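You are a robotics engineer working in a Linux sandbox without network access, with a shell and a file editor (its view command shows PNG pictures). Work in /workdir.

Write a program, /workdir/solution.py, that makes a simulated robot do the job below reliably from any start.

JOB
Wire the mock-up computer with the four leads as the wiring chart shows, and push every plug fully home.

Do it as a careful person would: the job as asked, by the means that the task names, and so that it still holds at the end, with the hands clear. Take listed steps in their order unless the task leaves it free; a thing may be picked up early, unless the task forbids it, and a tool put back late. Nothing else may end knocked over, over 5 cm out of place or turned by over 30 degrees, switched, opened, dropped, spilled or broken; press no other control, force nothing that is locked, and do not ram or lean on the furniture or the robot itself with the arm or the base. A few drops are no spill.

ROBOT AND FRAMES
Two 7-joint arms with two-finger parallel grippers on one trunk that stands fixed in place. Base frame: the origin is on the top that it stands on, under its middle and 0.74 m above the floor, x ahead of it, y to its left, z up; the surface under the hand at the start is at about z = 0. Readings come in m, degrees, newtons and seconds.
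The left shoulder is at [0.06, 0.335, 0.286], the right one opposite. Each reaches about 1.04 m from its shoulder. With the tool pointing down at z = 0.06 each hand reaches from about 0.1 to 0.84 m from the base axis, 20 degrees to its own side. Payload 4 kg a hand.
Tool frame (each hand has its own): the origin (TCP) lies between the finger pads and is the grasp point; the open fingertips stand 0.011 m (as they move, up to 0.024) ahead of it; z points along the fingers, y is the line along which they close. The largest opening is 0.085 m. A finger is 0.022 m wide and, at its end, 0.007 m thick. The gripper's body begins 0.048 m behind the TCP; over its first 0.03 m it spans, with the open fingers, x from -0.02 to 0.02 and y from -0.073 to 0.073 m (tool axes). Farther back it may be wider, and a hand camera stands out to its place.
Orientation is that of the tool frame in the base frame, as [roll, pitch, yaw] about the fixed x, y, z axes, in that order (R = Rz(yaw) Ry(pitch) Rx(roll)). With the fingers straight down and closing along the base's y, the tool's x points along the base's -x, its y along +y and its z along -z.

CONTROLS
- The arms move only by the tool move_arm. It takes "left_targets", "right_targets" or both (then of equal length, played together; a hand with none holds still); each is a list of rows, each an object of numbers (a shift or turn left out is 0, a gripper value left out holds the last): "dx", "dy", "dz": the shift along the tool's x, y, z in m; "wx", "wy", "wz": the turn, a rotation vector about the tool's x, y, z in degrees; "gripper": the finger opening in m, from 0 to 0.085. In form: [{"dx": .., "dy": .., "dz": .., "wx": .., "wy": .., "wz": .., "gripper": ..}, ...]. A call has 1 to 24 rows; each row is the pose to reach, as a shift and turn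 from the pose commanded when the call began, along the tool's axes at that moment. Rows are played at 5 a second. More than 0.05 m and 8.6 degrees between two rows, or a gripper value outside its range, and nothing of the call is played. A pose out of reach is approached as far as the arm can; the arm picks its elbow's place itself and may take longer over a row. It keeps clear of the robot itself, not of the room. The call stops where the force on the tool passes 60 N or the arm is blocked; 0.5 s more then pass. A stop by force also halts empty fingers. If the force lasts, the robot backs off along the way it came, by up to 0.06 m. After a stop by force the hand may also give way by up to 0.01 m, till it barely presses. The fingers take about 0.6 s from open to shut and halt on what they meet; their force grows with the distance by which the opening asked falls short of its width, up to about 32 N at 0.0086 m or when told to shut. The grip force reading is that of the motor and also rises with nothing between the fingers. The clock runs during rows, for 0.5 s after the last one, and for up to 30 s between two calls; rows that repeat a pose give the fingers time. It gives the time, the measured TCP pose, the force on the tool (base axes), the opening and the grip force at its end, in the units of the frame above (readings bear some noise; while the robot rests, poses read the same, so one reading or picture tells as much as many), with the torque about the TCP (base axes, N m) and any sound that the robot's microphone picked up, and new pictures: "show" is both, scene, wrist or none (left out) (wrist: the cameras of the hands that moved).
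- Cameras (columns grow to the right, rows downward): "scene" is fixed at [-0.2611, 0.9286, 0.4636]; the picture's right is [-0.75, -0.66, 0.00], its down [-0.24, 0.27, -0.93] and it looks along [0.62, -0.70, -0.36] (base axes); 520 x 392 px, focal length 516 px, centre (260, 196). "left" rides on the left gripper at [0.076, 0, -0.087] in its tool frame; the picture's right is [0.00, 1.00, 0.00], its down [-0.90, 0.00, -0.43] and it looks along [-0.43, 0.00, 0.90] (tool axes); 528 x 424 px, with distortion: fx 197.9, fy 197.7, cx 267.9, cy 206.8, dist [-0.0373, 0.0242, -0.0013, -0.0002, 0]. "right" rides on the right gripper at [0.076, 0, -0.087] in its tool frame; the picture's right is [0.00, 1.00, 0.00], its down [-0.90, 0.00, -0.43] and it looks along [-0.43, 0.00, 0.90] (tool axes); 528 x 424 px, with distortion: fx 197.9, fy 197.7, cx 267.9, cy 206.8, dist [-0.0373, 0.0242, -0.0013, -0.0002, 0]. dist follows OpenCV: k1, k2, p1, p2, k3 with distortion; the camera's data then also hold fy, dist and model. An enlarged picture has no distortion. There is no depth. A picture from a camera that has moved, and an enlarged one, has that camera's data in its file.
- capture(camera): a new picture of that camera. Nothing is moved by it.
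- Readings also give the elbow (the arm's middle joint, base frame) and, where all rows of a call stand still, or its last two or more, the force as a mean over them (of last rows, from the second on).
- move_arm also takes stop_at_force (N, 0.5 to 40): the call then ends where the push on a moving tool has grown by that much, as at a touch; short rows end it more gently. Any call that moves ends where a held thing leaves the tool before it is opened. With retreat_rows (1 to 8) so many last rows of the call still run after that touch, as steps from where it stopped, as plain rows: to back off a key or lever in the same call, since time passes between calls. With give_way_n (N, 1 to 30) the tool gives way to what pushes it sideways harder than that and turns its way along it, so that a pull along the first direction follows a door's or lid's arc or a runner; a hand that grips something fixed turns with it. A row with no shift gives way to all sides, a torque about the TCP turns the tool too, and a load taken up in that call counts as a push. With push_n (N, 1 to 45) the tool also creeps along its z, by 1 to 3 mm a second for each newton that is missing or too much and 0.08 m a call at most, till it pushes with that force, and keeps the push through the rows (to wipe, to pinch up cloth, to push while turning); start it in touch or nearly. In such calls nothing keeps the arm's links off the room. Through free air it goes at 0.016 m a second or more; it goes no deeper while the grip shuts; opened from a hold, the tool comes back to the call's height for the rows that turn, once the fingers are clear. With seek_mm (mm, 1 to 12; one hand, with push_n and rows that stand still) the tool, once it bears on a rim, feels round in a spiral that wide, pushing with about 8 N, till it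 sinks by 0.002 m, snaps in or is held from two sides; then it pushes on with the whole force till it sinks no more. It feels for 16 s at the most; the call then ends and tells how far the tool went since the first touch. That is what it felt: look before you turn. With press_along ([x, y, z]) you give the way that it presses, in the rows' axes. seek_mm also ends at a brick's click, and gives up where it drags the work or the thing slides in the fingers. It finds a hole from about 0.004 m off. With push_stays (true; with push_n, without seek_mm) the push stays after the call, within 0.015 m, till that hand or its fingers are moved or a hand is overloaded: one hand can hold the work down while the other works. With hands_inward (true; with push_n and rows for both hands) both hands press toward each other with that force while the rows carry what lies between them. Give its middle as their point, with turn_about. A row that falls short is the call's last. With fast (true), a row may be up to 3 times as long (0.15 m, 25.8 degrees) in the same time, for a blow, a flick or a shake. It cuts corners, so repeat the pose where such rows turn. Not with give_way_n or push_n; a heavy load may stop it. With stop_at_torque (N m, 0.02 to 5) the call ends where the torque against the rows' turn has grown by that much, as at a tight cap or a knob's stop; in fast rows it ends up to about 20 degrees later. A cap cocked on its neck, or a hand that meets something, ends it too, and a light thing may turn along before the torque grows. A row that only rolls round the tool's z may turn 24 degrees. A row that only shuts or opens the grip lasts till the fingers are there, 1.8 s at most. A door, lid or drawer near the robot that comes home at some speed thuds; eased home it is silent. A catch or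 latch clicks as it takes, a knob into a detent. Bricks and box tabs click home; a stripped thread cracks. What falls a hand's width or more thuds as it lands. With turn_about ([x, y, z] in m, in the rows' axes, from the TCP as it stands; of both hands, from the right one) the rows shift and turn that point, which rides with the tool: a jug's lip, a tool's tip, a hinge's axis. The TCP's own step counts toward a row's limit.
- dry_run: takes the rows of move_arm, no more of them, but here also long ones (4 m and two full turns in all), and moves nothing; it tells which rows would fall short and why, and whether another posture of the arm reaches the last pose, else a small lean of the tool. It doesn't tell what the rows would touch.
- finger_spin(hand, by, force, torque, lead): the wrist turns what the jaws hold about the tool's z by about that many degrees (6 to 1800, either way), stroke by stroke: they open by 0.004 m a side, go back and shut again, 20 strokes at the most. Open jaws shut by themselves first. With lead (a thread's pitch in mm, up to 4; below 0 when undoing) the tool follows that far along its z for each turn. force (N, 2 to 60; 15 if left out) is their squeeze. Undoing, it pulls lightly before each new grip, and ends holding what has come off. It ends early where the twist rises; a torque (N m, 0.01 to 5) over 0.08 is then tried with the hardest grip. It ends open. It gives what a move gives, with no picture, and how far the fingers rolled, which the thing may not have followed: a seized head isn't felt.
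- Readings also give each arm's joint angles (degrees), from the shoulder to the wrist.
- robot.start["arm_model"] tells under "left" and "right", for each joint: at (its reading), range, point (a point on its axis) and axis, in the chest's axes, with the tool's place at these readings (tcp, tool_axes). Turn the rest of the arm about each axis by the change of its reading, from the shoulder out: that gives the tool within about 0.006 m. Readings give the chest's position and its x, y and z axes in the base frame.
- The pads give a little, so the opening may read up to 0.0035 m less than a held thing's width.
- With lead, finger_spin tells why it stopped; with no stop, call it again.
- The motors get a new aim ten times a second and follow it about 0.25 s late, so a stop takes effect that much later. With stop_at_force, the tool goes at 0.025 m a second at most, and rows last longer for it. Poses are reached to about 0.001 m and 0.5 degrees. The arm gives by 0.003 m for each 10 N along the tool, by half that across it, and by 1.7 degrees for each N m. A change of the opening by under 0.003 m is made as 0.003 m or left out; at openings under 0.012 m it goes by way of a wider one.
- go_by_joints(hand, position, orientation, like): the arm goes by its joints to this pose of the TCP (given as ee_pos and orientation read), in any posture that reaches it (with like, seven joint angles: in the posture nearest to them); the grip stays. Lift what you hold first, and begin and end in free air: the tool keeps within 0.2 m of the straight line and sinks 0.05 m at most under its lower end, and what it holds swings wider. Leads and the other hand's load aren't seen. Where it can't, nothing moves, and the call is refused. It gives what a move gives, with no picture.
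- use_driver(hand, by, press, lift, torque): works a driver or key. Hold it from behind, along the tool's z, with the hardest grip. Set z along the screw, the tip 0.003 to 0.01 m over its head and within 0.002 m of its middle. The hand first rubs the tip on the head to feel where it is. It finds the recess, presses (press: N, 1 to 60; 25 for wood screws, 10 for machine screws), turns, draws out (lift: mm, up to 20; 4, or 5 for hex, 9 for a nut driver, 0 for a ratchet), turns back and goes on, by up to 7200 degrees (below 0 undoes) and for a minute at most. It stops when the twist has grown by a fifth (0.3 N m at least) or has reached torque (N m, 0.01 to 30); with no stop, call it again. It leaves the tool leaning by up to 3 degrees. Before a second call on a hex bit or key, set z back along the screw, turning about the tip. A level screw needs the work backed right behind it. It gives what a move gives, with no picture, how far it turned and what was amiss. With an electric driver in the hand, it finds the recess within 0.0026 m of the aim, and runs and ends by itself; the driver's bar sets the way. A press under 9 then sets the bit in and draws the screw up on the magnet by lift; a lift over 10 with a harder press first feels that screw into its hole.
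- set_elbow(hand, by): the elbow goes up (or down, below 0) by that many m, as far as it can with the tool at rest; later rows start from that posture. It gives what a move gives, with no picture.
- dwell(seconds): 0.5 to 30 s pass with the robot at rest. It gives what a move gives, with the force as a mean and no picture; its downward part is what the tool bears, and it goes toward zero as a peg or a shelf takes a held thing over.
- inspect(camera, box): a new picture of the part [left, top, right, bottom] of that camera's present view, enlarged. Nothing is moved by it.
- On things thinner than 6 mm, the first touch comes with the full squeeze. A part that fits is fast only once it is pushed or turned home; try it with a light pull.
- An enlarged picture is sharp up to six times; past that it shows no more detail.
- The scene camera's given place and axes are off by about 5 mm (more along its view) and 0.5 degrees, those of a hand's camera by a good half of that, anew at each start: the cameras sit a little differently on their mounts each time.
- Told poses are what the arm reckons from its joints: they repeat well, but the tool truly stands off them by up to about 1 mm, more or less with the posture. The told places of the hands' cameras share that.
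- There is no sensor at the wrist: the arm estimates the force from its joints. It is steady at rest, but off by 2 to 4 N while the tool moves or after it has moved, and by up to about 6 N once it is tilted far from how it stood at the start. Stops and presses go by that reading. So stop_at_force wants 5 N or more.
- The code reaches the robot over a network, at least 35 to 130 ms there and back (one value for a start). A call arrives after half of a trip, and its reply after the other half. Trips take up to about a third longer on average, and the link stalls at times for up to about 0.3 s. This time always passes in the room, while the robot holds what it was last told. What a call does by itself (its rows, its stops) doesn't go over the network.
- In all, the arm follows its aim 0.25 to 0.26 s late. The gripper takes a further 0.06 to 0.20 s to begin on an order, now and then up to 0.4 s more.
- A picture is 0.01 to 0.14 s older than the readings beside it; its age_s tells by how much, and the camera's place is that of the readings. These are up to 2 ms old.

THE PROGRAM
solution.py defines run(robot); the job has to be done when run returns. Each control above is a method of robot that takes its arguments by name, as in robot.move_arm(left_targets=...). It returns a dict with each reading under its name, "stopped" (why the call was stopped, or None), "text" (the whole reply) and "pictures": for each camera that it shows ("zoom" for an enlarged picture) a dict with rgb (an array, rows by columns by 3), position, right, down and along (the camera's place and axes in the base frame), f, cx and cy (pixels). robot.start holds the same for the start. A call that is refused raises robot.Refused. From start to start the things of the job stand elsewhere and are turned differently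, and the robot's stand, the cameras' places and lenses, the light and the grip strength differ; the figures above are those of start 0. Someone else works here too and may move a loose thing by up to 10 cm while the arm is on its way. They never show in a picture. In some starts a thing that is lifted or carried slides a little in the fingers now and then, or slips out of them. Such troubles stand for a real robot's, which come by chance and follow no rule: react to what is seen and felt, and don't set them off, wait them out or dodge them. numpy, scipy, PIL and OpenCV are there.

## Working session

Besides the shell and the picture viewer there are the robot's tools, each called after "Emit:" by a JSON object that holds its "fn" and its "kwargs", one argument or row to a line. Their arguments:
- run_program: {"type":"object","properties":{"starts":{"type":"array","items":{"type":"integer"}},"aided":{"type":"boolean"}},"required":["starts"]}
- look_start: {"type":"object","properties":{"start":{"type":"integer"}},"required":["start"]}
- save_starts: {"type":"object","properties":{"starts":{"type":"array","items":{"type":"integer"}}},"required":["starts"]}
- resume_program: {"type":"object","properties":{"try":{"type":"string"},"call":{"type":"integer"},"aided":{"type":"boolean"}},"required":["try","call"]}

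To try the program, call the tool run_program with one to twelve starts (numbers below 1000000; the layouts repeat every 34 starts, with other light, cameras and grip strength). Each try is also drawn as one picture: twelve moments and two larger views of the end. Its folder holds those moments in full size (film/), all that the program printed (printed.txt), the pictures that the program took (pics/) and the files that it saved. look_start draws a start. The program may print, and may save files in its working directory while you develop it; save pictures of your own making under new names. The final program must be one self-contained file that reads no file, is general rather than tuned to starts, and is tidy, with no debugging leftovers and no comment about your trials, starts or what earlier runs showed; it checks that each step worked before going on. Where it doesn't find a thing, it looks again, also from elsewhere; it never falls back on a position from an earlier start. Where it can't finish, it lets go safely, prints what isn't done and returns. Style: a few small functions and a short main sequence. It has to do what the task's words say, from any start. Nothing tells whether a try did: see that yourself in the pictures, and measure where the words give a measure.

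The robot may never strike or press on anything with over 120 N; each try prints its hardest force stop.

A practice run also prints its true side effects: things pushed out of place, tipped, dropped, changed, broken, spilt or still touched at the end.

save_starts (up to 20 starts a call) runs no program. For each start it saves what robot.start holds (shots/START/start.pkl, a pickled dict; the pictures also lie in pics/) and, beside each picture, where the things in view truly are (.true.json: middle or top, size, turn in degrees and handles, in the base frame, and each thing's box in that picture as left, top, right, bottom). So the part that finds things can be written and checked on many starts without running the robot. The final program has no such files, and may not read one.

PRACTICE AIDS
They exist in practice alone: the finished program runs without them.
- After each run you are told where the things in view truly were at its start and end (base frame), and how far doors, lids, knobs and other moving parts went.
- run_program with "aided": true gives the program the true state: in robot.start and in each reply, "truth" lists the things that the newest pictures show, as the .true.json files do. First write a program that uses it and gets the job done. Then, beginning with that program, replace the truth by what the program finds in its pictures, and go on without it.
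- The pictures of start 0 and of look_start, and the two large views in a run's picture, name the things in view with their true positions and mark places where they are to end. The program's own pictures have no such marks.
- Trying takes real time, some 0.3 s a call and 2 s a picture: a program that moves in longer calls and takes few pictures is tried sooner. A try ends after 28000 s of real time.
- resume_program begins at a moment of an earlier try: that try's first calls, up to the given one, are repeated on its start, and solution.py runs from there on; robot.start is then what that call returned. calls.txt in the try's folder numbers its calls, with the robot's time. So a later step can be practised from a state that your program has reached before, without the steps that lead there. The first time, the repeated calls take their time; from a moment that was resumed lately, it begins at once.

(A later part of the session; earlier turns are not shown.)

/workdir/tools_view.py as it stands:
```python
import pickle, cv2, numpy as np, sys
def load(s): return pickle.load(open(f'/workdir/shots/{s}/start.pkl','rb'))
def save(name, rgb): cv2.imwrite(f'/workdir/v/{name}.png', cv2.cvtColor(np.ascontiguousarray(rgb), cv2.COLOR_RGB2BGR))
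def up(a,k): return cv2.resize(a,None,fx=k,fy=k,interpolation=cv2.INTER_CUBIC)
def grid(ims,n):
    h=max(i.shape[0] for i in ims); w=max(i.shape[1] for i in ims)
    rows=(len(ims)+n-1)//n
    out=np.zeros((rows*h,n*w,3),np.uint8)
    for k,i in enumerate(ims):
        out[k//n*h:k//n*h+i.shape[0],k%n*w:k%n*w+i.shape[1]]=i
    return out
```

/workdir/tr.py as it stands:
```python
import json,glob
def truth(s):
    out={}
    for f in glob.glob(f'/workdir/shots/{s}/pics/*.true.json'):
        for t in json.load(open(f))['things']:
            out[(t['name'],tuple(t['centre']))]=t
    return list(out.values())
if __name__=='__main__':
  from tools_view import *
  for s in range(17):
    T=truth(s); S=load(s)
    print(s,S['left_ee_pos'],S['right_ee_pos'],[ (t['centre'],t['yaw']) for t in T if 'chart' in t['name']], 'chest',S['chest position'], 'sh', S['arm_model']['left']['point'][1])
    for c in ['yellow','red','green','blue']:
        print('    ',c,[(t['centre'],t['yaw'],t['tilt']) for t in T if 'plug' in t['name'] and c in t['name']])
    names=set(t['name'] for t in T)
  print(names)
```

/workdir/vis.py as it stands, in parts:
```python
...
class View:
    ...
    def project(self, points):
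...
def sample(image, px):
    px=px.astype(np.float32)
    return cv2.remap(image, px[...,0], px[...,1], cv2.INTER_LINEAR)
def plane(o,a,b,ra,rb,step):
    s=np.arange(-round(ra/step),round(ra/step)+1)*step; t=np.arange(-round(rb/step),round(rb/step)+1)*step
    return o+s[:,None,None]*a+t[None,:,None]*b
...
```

```bash
cd /workdir && sed -e 's/  */ /g' runs/009_start12/printed.txt | head -n 215 | cut -c1-130
```

```text
cal [0.0, -1.72, 1.0, -0.14, 0.05, -0.24, -1.38, 1.47, -0.06] 0.0723815090440946
== yellow MON
fit [373.7 198.1 5.9] [-0.2 1.7 1.9] 0.96
grip [0.8 0.9 0.3] [ 0.1 -1.3 0.7] 0.85
free [ 0.8 0.2 -0.6] [ 0.1 -2.3 -0. ] 0.94
held [ 0.3 0.2 -0.1] [ 0.1 -1. -0. ] 0.93
sock [-0. -0.2 0.4] 0.96 err [-0. 0.7 -0.5]
(0, 0) [ 2.1 0.5 -0.2] [0.2 0.5 0.1] [-7. 2.1 2.2] [] | [-2.5 0.8 -0.4]
(0, 1) [ 2.4 0.6 -1. ] [0.2 0.5 0.1] [-6.5 2. 0.2] [] | [-2.6 0.4 -0.1]
(0, -1) [1.4 0.1 0.7] [0.1 0.4 0. ] [-7.4 0.8 4.6] [] | [-3. 0.2 -0.8]
(0, 2) [ 2.2 0.5 -1.6] [0.1 0.5 0.1] [-4.7 0.3 0.8] [] | [-3. 0.3 -0.6]
(0, -2) [ 0.9 -0.2 -1. ] [0.1 0.6 0.1] [-7.6 1.9 2.1] [] | [-2.2 0.5 -1. ]
(1, 0) [ 2.8 -0.2 0.2] [0.1 0.3 0.1] [-6.4 2.6 3.1] [] | [-2.3 0.3 -1. ]
(-1, 0) [ 1.5 0.9 -1.3] [0.3 0.5 0.2] [-5.9 4.1 2.6] [] | [-2.2 0.5 -0.4]
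(2, 0) [ 2.6 -0.2 0.2] [-0. 0.3 0.1] [-6. 0.2 2.9] [] | [-2.4 0.3 -0.6]
(-2, 0) [ 0.8 0.1 -0.8] [0.1 0.5 0. ] [-7.7 2. 2.4] [] | [-2.8 0.3 -0.8]
again [-0.2 -0.2 -0.4] [ 0. -0. -0.4] 0.94
2 [ 1.1 0.1 -0.1] [-0. 0.1 0.2] [-3.1 -1.2 2. ] []
4 [1.4 0.3 0. ] [0.1 0.4 0.1] [-6.7 -0.2 2.6] []
6 [ 2.5 1. -0.3] [-0. -0.2 -0.2] [-7.3 1.5 2.5] []
8 [ 2.8 0.9 -0.2] [ 0.2 -0.1 -0.1] [-9.9 4.9 4.1] []
10 [3.2 0.7 0.1] [0.3 0.5 0.2] [-13.9 6.9 5.2] []
12 [ 4.4 0.8 -0.3] [ 0.3 -0.1 0.1] [-14.6 7.4 6.2] []
14 [5.2 0.9 0. ] [0.1 0.1 0.1] [-17.4 9.7 7.1] []
16 [5.5 0.9 0.1] [0.2 0.3 0. ] [-20.5 10.8 8.1] []
18 [ 5.8 1. -0.1] [ 0.3 0. -0.5] [-21.7 12.5 8.3] []
20 [ 9.5 0.7 -0.5] [-0.2 -0.2 0.1] [-19. 12.4 9. ] ['heard: snap']
relax [ 9.5 0.7 -0.5] [-0.2 -0.3 0.1] [-1.7 0.1 0.2] []
after [-0.3 -0.4 0.5] [-0.6 1.1 -0.3] 0.97
[([0.314, 0.163, 0.007], -12.0, 85), ([0.405, -0.121, 0.034], -90.0, 90)]
== yellow VIDEO
fit [315.8 177.4 6.4] [ 0.6 6.8 77.9] 0.94
grip [-0.5 2.5 -0. ] [-0.3 -0.3 0.8] 0.88
free [-0.9 -0.7 0.1] [-0.2 -0.5 -0.2] 0.95
held [-1.1 -0.6 -0. ] [-0.1 -0.3 -0.2] 0.95
sock [-0. -0. 0.3] 0.93 err [-0.2 0.2 -0.6]
2 [ 0.4 -0.2 -0.1] [-0. 0.3 0.1] [-4.3 -1.5 3.8] []
4 [ 1.1 -0.1 -0. ] [0.2 0.1 0. ] [-6.6 -0.7 4.3] []
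6 [ 1.4 -0. 0.1] [ 0.2 0.2 -0.1] [-10.2 -1.1 4.3] []
8 [ 2.5 -0. 0.2] [-0. 0.1 0.2] [-10.8 -0.5 2.7] []
10 [3.2 0.4 0.1] [-0.3 0.2 -0.1] [-13.3 -0.7 2.8] []
12 [3.7 0.3 0.1] [-0.2 0.2 -0.1] [-16.4 0.1 4.8] []
14 [ 4.2 -0. -0. ] [0.4 0.1 0. ] [-19.3 1.9 7.9] []
16 [ 7.6 -0.2 0.2] [0.4 0.1 0.1] [-16.1 0.4 7. ] ['heard: snap']
relax [ 7.6 -0.2 0.2] [0.4 0.1 0.1] [-1.2 -2. 0.4] []
after [-1.2 -0.1 1. ] [-0.1 -1.1 -0.1] 0.97
[([0.405, 0.067, 0.033], -90.0, 92), ([0.405, -0.121, 0.034], -90.0, 90)]
== red OUT
fit [385.4 154.9 5.4] [-0.4 2.5 1.8] 0.95
grip [0.7 1.1 0.7] [ 0. -1.3 0.5] 0.88
free [ 0.4 -0.4 -0.2] [ 0. -1.6 -0.1] 0.91
held [ 0.1 -0.4 0.1] [ 0. -0.7 -0. ] 0.89
sock [0. 0. 0.5] 0.96 err [-1.4 0.7 -0.4]
(0, 0) [ 1.3 0.4 -0.3] [0.2 0.3 0.3] [-8.3 -0.4 2.9] [] | [-3.7 0.2 -0.6]
(0, 1) [ 1.1 0.5 -1.3] [0.1 0.5 0.3] [-7.1 -1.8 0.4] [] | [-3.6 0.6 -0.4]
(0, -1) [0.6 0.7 0.2] [0.2 0.4 0.2] [-9.1 -0.2 5.8] [] | [-3.4 0.2 -0.1]
(0, 2) [ 0.6 0.5 -1.8] [0.1 0.7 0.3] [-6.8 -2.7 -1.4] [] | [-3.5 0.7 -0.2]
(0, -2) [-0.7 0.2 0. ] [0.2 0.6 0.2] [-10.1 -1. 3.9] [] | [-3.6 0.3 -0.3]
(1, 0) [ 1.4 -0.4 0.1] [0. 0.5 0.3] [-7.4 -0.4 3. ] [] | [-4.3 -0. -0.3]
(-1, 0) [1. 1.2 0.2] [0.2 0.5 0.5] [-6.6 1.7 2.7] [] | [-3.4 0.1 0. ]
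(2, 0) [ 0.9 -1.2 0. ] [-0.1 0.5 0.1] [-7.4 -4.3 4.3] [] | [-3.4 0.3 0. ]
(-2, 0) [-0.1 2.3 0.2] [0.3 0.5 0.5] [-8.9 2.2 6.2] [] | [-3.6 -0.1 -0.1]
again [-0.5 -0.1 -0.2] [ 0. 0.2 -0. ] 0.91
2 [-0.2 0.4 -0.1] [0.1 0.3 0.5] [-4.5 0.3 1.5] []
4 [ 0.9 0.8 -0.2] [ 0.2 0.1 -0.2] [-6.9 0.3 2.7] []
6 [ 1.3 0.8 -0.2] [-0.2 0.2 0.1] [-8.3 1.5 3.5] []
8 [1.6 0.8 0. ] [-0.2 0.4 0. ] [-11.1 1. 4.7] []
10 [ 2.9 0.9 -0.1] [ 0.1 -0. -0.3] [-12. 2.3 4. ] []
12 [3.4 0.7 0. ] [0.3 0.3 0. ] [-12.8 2.9 5.7] []
14 [4.3 0.3 0.2] [0.2 0.1 0.3] [-16.1 3.8 6.5] []
16 [ 8.2 0.7 -0.3] [-0.4 -0.1 0.1] [-14.5 6.5 5.3] ['heard: snap']
relax [ 8.1 0.7 -0.3] [-0.4 -0.2 0.2] [0.9 2.6 1.4] []
after [-0.5 -0.2 0.4] [-0.1 1.3 0.1] 0.97
[([0.405, 0.28, 0.034], -90.0, 90), ([0.369, 0.098, 0.006], -129.0, 90)]
== red POWER
fit [378.6 89.6 6.6] [ -0.9 1.8 -39.4] 0.94
grip [-0.1 -0.4 -0. ] [ 0.2 -0.1 -0.5] 0.89
free [ 0.4 0.9 -0.5] [ 0.2 -0.6 0.4] 0.89
held [ 0.2 0.8 -0.2] [0. 0.1 0.4] 0.91
sock [-0. -0.1 0.5] 0.97 err [-0.4 0.5 -0.7]
2 [-0. 0.4 -0.7] [ 0.2 0.3 -0. ] [-4.2 -0.5 1.8] []
4 [ 1.1 0.3 -0.4] [-0. 0.2 0.3] [-6.2 -1.1 -0.1] []
6 [ 1.5 0.5 -0.5] [-0.1 0.1 -0.2] [-8.9 0.5 0.8] []
8 [ 2.7 0.2 -0.4] [0.3 0.3 0.2] [-9.2 0.3 2.5] []
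10 [ 3.6 0.4 -0.4] [-0. 0.3 -0.1] [-11.6 0.1 0.9] []
12 [ 3.8 0.3 -0.4] [ 0.1 0.5 -0.1] [-13.7 0.4 1.2] []
14 [ 4.3 0.2 -0.4] [-0. -0. 0.1] [-17.1 0.5 2. ] []
16 [ 8. 0.3 -0.4] [ 0.1 -0.1 0.2] [-13.4 2. 1.5] ['heard: snap']
relax [ 8. 0.4 -0.4] [-0. -0.1 -0. ] [-0.1 -2.7 1.4] []
after [-0.9 -0.1 0.8] [ 0.4 -0.4 0. ] 0.97
[([0.405, 0.28, 0.034], -90.0, 90), ([0.405, 0.143, 0.033], -90.0, 92)]
== blue DATA
fit [277.1 -91.8 5.6] [-0.4 1.5 7.1] 0.95
grip [-0.1 1. 0. ] [-0. -0.3 0.5] 0.88
free [ 1.5 0.5 -1.2] [ 0.9 -1.9 0.1] 0.86
held [ 0.7 0.4 -0.3] [0.2 0. 0.1] 0.86
sock [-0. -0.1 0.4] 0.93 err [-0.2 0.6 -0.5]
(0, 0) [ 1.6 0.6 -0.4] [-0.1 0.5 0.1] [-6.2 -1.9 1.9] [] | [-3.4 0. -0.5]
(0, 1) [ 1.8 0.7 -1.2] [0.2 0.5 0.2] [-6.3 -1.1 0.1] [] | [-3.9 0.2 -0. ]
(0, -1) [1.7 0.6 0.5] [0.1 0.2 0.2] [-7. -0.7 4.9] [] | [-3.8 0. -0.6]
(0, 2) [ 1.5 0.6 -1.5] [0.2 0.5 0.2] [-3.6 -1.8 -0.1] [] | [-3.1 0.1 -0.4]
(0, -2) [ 0.1 1. -1.1] [0.2 0.6 0.2] [-10.6 -1.4 4.2] [] | [-3.8 0.6 -0.5]
(1, 0) [2. 0.5 0.3] [0.1 0.2 0.1] [-8.5 -0.6 6.3] [] | [-3.7 0.5 -0.5]
(-1, 0) [0.4 1. 0.2] [0.2 0.3 0.2] [-8.3 1.5 6.1] [] | [-4. 0.4 -1. ]
(2, 0) [ 1.8 -0.2 0.1] [ 0. 0.2 -0. ] [-6.2 -1.1 3.9] [] | [-3.6 0.7 0.2]
(-2, 0) [ 0. 0.5 -1. ] [ 0.1 0.6 -0. ] [-9.4 1. 3.4] [] | [-3.6 0.3 -0.4]
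again [ 0.1 -0.6 -0.5] [ 0.1 0.9 -0.3] 0.86
2 [0.5 0.2 0.1] [0. 0.1 0.1] [-3.4 -1.2 2.9] []
4 [1.4 0.5 0.1] [0.1 0.1 0.2] [-5.5 0.6 4.4] []
6 [2. 0.5 0.3] [0.2 0.3 0.2] [-7.9 0.6 5.6] []
8 [2.1 0.7 0.2] [ 0.2 0.1 -0.3] [-11. 1.1 7.5] []
10 [3.7 1.1 0.1] [-0.2 0.2 -0.1] [-11.3 2.1 6.9] []
12 [4.3 0.9 0.3] [0.1 0.3 0.1] [-14.2 4. 8.4] []
14 [4.6 0.8 0.2] [ 0.1 -0.1 0.3] [-17.5 3.7 9.6] []
16 [8.9 0.7 0.1] [ 0. -0.2 0.1] [-15.1 5.7 8.1] ['heard: snap']
relax [8.8 0.7 0.1] [ 0. -0.2 0.1] [-2.3 -0.5 -0.6] []
after [-0.5 -0.5 0.4] [0.2 1.3 0. ] 0.94
[([0.405, 0.213, 0.034], -90.0, 90), ([0.246, -0.014, 0.007], -165.0, 84)]
== blue USB
fit [248.8 -26.9 5.4] [ -0. 7.5 -75.2] 0.9
grip [-0.2 -0.7 0.3] [-0. -0.8 -0.1] 0.81
free [ 1.6 1.3 -0.9] [ 0.2 -2.6 0.1] 0.92
held [ 0.6 1.3 -0.1] [ 0.1 -0.9 0.1] 0.86
sock [-0. -0. 0.4] 0.93 err [-0.6 -0.1 -0.7]
2 [ 0.7 0.5 -0.6] [0.1 0.1 0.3] [-4.2 -0.3 0.9] []
4 [ 1.5 0.6 -0.2] [ 0.2 0.3 -0.2] [-5.3 0. 2.4] []
6 [ 2.2 0.4 -0.6] [0.1 0.1 0.2] [-8. 0.3 0.5] []
8 [ 3. -0.1 -0.3] [-0. 0.1 0.1] [-10.2 1.8 1.6] []
10 [ 3.5 -0.1 -0.3] [-0. 0.3 -0. ] [-12.3 2.2 1.7] []
12 [ 4.1 -0. -0.7] [ 0.1 0. -0.3] [-14.8 -0.8 2.1] []
14 [ 4.6 -0. -0.3] [-0. 0.1 -0.1] [-17.1 -0.3 1.6] []
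16 [ 8.6 -0. -0.5] [-0. -0.1 -0. ] [-13.6 -0.4 -0.4] ['heard: snap']
relax [ 8.6 0.1 -0.5] [-0.1 -0.1 -0.1] [-0.6 -2.2 0.2] []
after [-0.7 -0. 1. ] [-0.1 0.2 -0.1] 0.89
[([0.405, 0.213, 0.034], -90.0, 90), ([0.405, 0.105, 0.034], -90.0, 90)]
== green SPK
fit [264.6 27.8 6. ] [ 0.3 1.5 -17.2] 0.95
grip [-0.1 0.3 0. ] [-0. -0.2 0. ] 0.81
free [ 1.6 0.3 -1.5] [-0.4 -3.1 -0. ] 0.9
held [ 0.2 0.3 -0.5] [-0. 0.3 -0.1] 0.87
sock [-0. -0.2 0.3] 0.95 err [ 0.6 1. -0.7]
(0, 0) [ 3.3 0.8 -1.4] [0.1 0.2 0.4] [-6. 1.8 1.3] [] | [-2.4 0.3 -0.2]
(0, 1) [ 3.8 1. -1.9] [0.1 0.2 0.3] [-4.3 0.8 1.8] [] | [-2.9 0.2 -0.5]
(0, -1) [ 3.4 0.9 -0.1] [0.1 0.2 0.4] [-4.7 2.5 1.5] [] | [-2.3 0.6 -0.5]
(0, 2) [ 3.4 1. -2.9] [0.2 0.3 0.4] [-4.1 2.1 -0.9] [] | [-2.3 0.9 -1. ]
(0, -2) [ 1. 0.6 -0.3] [0.2 0.3 0.3] [-7.7 1.6 3.3] [] | [-2.3 0.4 -0.4]
(1, 0) [ 3.5 0.3 -1.2] [-0.1 0.1 0.2] [-4.3 -1. 1.5] [] | [-2.3 0.2 -0.6]
(-1, 0) [ 1.3 1. -0.8] [0.2 0.3 0.3] [-7.7 4. 3. ] [] | [-2. 0.8 -0.2]
(2, 0) [ 2.7 -0.6 -1.1] [-0.2 0.2 0.1] [-5.4 -2.8 0.6] [] | [-2.7 0.5 -0.5]
(-2, 0) [ 0.1 0.2 -0.3] [-0. 0.4 0.2] [-8.5 2.1 1.5] [] | [-2.1 0.7 -0.7]
again [0.3 0. 0.1] [-0. -0.8 0.1] 0.77
2 [ 2.2 1.1 -1.1] [-0. 0.1 0.3] [-2.9 -0.3 -0.1] []
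4 [ 2.8 1. -0.8] [0.2 0.3 0. ] [-5.9 2.8 0.4] []
6 [ 3.6 1. -1. ] [0.3 0.2 0.1] [-7.4 4.2 -0.8] []
8 [ 3.9 1.1 -1.2] [ 0.2 -0.1 -0.1] [-9. 6.7 0.2] []
10 [ 5. 0.8 -1.1] [ 0.4 0.1 -0.1] [-10. 9.1 1.3] []
12 [ 7.9 0.9 -1. ] [-0. 0.3 0.2] [-9.6 9.1 -1. ] []
14 [ 7.8 0.9 -1.2] [ 0.3 -0.1 -0.1] [-11.2 8.8 -2.1] []
16 [ 8.4 0.9 -0.9] [0.1 0.5 0.1] [-13.1 10.6 -2.7] []
18 [ 8.4 1. -1. ] [-0.1 0.2 -0.2] [-16.2 12.6 -1.4] []
20 [ 8.9 0.8 -1. ] [ 0.3 -0.2 0. ] [-19.1 13. -3. ] []
22 [ 9.6 0.8 -0.7] [ 0.3 0.4 -0.2] [-20.1 17.5 -2.1] []
24 [ 9.9 0.7 -0.8] [0.4 0.1 0.1] [-22.9 18.3 -1.6] []
26 [10.2 0.9 -1. ] [-0. 0.2 -0.2] [-25.7 19.6 -2.2] []
28 [13.9 0.8 -0.9] [-0.1 -0.2 0. ] [-22.3 20.7 -2.6] ['heard: snap']
relax [13.9 1.1 -0.9] [-0.1 -0.1 0.2] [-2.8 1.3 2. ] []
after [-0.2 -0.3 1.1] [-0.1 -2. -0.2] 0.61
[([0.26, -0.018, 0.006], -16.0, 90), ([0.407, -0.241, 0.034], -90.0, 91)]
== green SOUND
fit [262. -6.3 6.5] [ 0.5 3.2 74.3] 0.94
grip [-2.8 2. 0. ] [ 0.1 -0.2 0.3] 0.84
free [ 0.3 -0.5 -0.6] [ 0.4 -2.4 -0. ] 0.9
held [-0.3 -0.2 -0. ] [ 0.1 -0.2 0.2] 0.89
sock [0. 0.1 0.1] 0.97 err [-0.6 1. -0.6]
2 [ 1.2 0.7 -0.5] [-0. 0. -0.] [-4.4 -0.4 2.8] []
4 [ 2.3 1. -0.4] [-0. 0.1 0.1] [-5.5 0.4 1.9] []
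6 [ 3.2 1.1 -0.1] [0.2 0.3 0.1] [-6.6 1.3 0.3] []
8 [ 6.3 0.8 -0.2] [0.1 0. 0.2] [-4.4 1.6 1.4] []
10 [ 6.3 0.8 -0.2] [ 0.4 -0.1 -0.1] [-8.7 4.7 1.8] []
12 [ 6.5 0.9 -0.1] [0.1 0.1 0.1] [-10.4 6.2 3.5] []
14 [7.1 0.8 0. ] [0.1 0.3 0.1] [-13.9 7. 3.4] []
16 [ 7.3 0.8 -0.1] [ 0.4 0. -0.2] [-16.1 6.7 4.8] []
18 [ 7.6 0.8 -0.1] [ 0.2 0.2 -0. ] [-19.5 9.5 5.7] []
20 [ 8.3 0.8 -0.1] [-0.1 0. 0.1] [-21.7 10.7 7.3] []
22 [ 8.5 0.8 -0.1] [-0. 0.2 0.1] [-24.8 12.1 8.7] []
24 [9. 0.6 0. ] [0.2 0.3 0.1] [-27.1 13.3 9.3] []
26 [ 9.1 0.6 -0.1] [ 0.4 0.2 -0.2] [-28.9 13.9 8.8] []
28 [ 9.4 0.7 -0.3] [ 0.2 0.1 -0.1] [-32. 15.1 9.9] []
relax [ 9.5 0.9 -0.2] [-0. 0.2 -0. ] [-0.3 -2.7 0.3] []
after [-5.2 -0.4 -0.3] [-0.9 4.3 1.3] 0.91
[([0.402, -0.01, 0.034], -88.0, 91), ([0.407, -0.241, 0.034], -91.0, 91)]
```

```bash
cd /workdir && cat > t6.py <<'EOF'
from vis import *
import pickle
from tools_view import save,grid
L=pickle.load(open('runs/009_start12/log.pkl','rb'))
O=[r for t,r in L if t=='over']
ims=[]
for r in O:
    v=View(r['pictures']['left'])
    P=plane(np.array([.29,.035,.006]),-X,-Y,.2,.39,.0015)
    ims.append(sample(v.picture['rgb'],v.project(P)))
ims.append(O[0]['pictures']['left']['rgb'][::-1,::-1])
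save('a',grid(ims,3))
EOF
python t6.py
```

```text
(no output)
```

View /workdir/v/a.png

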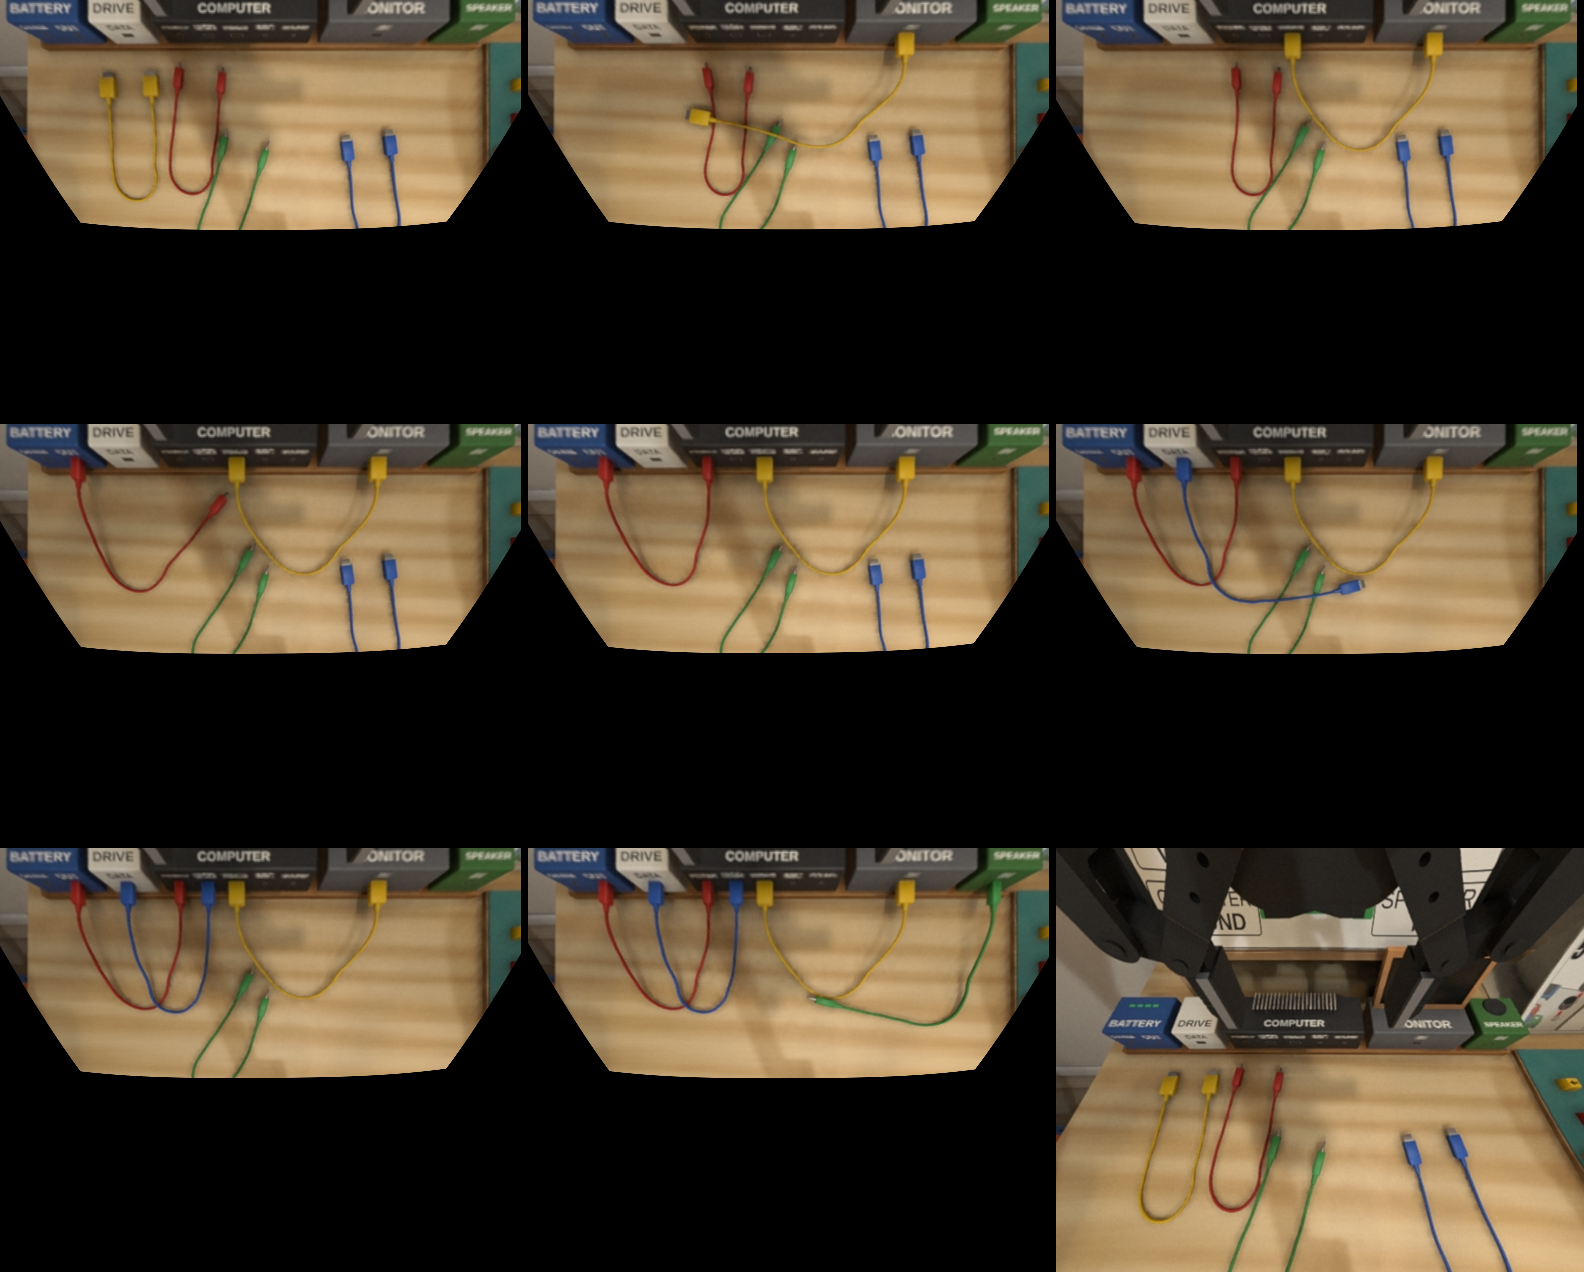

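```bash
cd /workdir && cat > t7.py <<'EOF'
import numpy as np, cv2
from tr import truth
from tools_view import *
SOCK = dict(red=(.244,.107,.18),blue=(.177,.069,.175),yellow=(.031,-.157,.15),green=(-.045,-.277,.13))
C=dict(red=(220,0,0),blue=(0,60,255),yellow=(220,180,0),green=(0,160,0))
def loop(c):
    a,b,d=SOCK[c]; t=np.linspace(-1,1,41)
    return np.r_[[[0,b]],np.c_[-.039-(d-.039)*(1-t*t)**.65,(a+b)/2+(a-b)/2*t],[[0,a]]]
ims=[]
for s in range(34):
    T=truth(s); ch=[t for t in T if 'chart' in t['name']][0]; O=np.array(ch['centre'][:2])-[.178,0]
    im=np.full((170,390,3),235,np.uint8); px=lambda p:(np.c_[(.38-p[:,1])*520,(0.01-p[:,0])*520]*16).astype(np.int32)
    for c in SOCK: cv2.polylines(im,[px(loop(c))],False,C[c],1,cv2.LINE_AA,4)
    for t in T:
        if 'plug' in t['name']:
            c=t['name'].split()[0]; a=np.radians(t['yaw']+90); u=np.array([np.cos(a),np.sin(a)]); p=np.array(t['centre'][:2])-O
            cv2.polylines(im,[px(np.array([p+u*.015,p-u*.014]))],False,C[c],6,cv2.LINE_AA,4)
            cv2.polylines(im,[px(np.array([p+u*.024,p-u*.12]))],False,C[c],1,cv2.LINE_AA,4)
    cv2.putText(im,'%d %s'%(s,O.round(2)),(3,165),0,.45,(0,0,0)); im[-1]=0; im[:,-1]=0; ims.append(im)
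save('a',grid(ims,4))
EOF
python t7.py
```

```text
Traceback (most recent call last):
  File "/workdir/t7.py", line 11, in <module>
    T=truth(s); ch=[t for t in T if 'chart' in t['name']][0]; O=np.array(ch['centre'][:2])-[.178,0]
                   ~~~~~~~~~~~~~~~~~~~~~~~~~~~~~~~~~~~~~~^^^
IndexError: list index out of range
```

View /workdir/v/a.png

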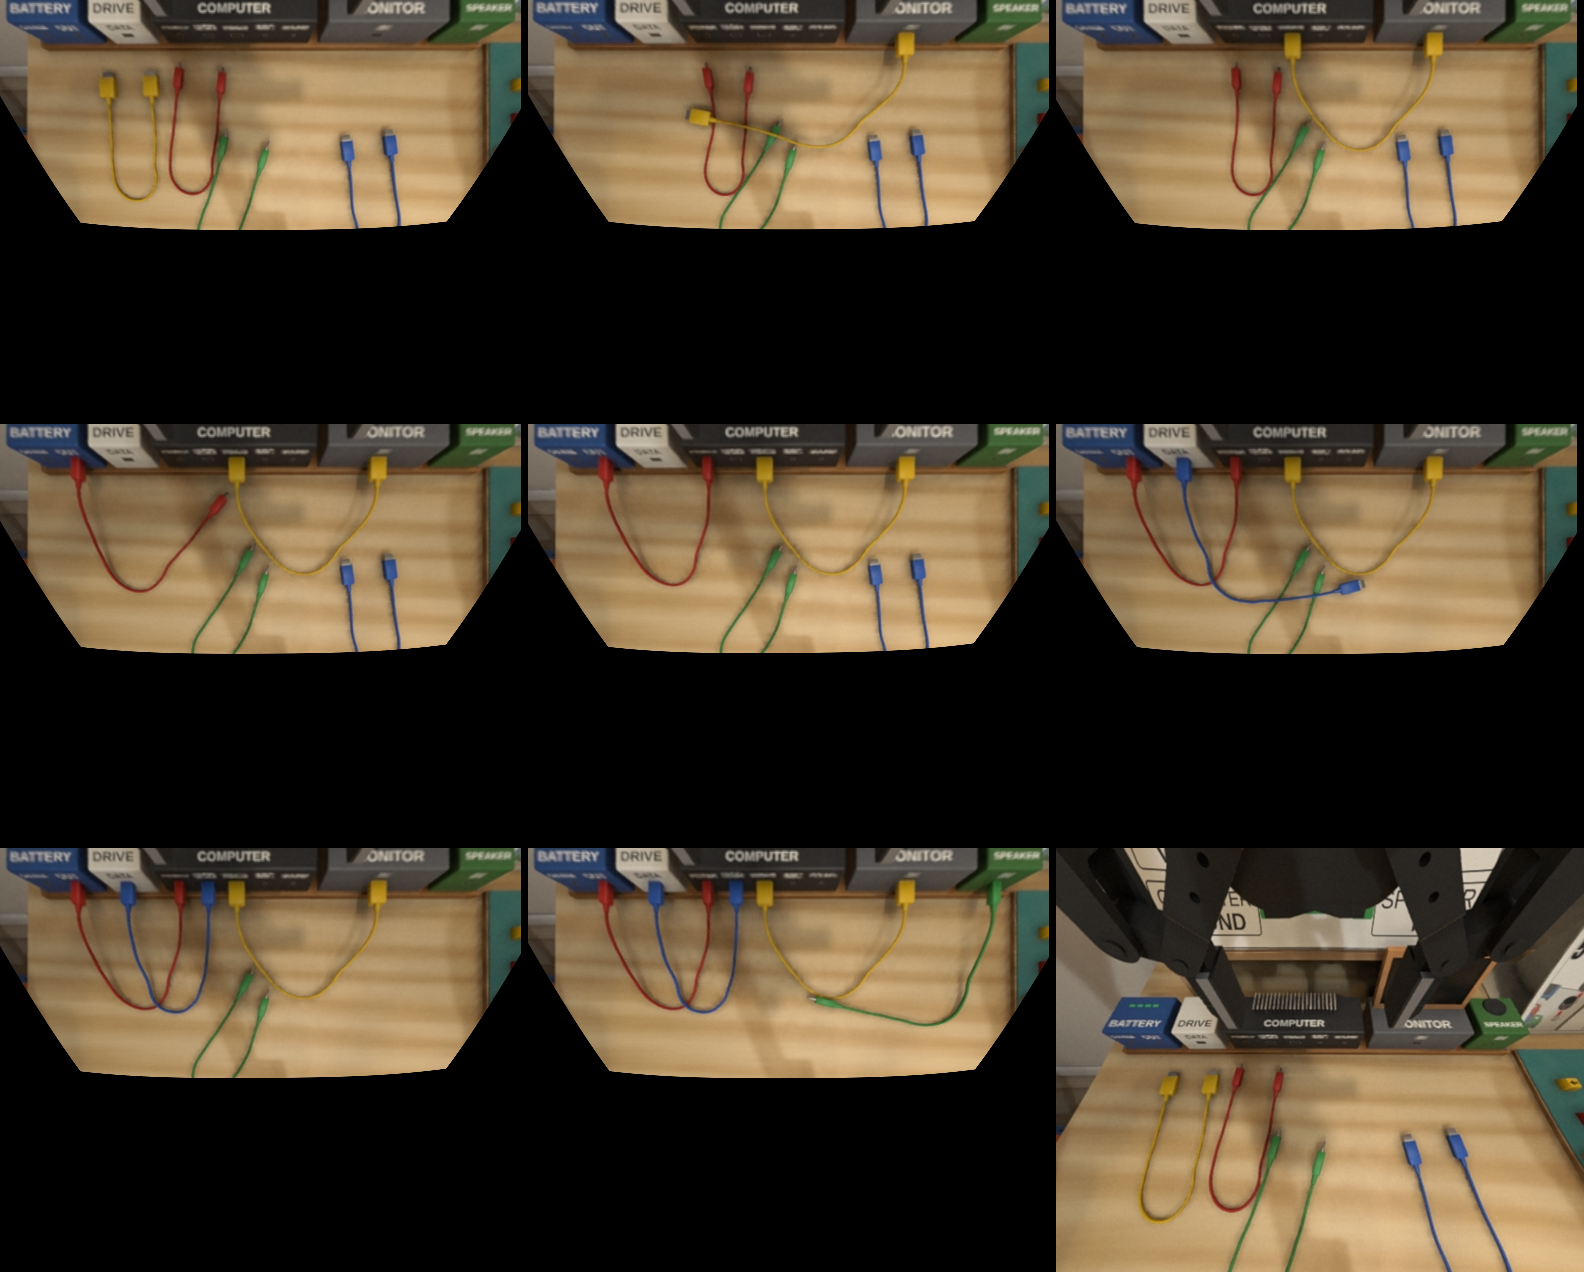

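```bash
cd /workdir && sed -i "s/T=truth(s); ch=\[t for t in T if 'chart' in t\['name'\]\]\[0\];/T=truth(s); ch=([t for t in T if 'chart' in t['name']]+[dict(centre=[.598,.035],miss=1)])[0]; print(s) if 'miss' in ch else 0;/" t7.py && python t7.py
```

```text
4
```

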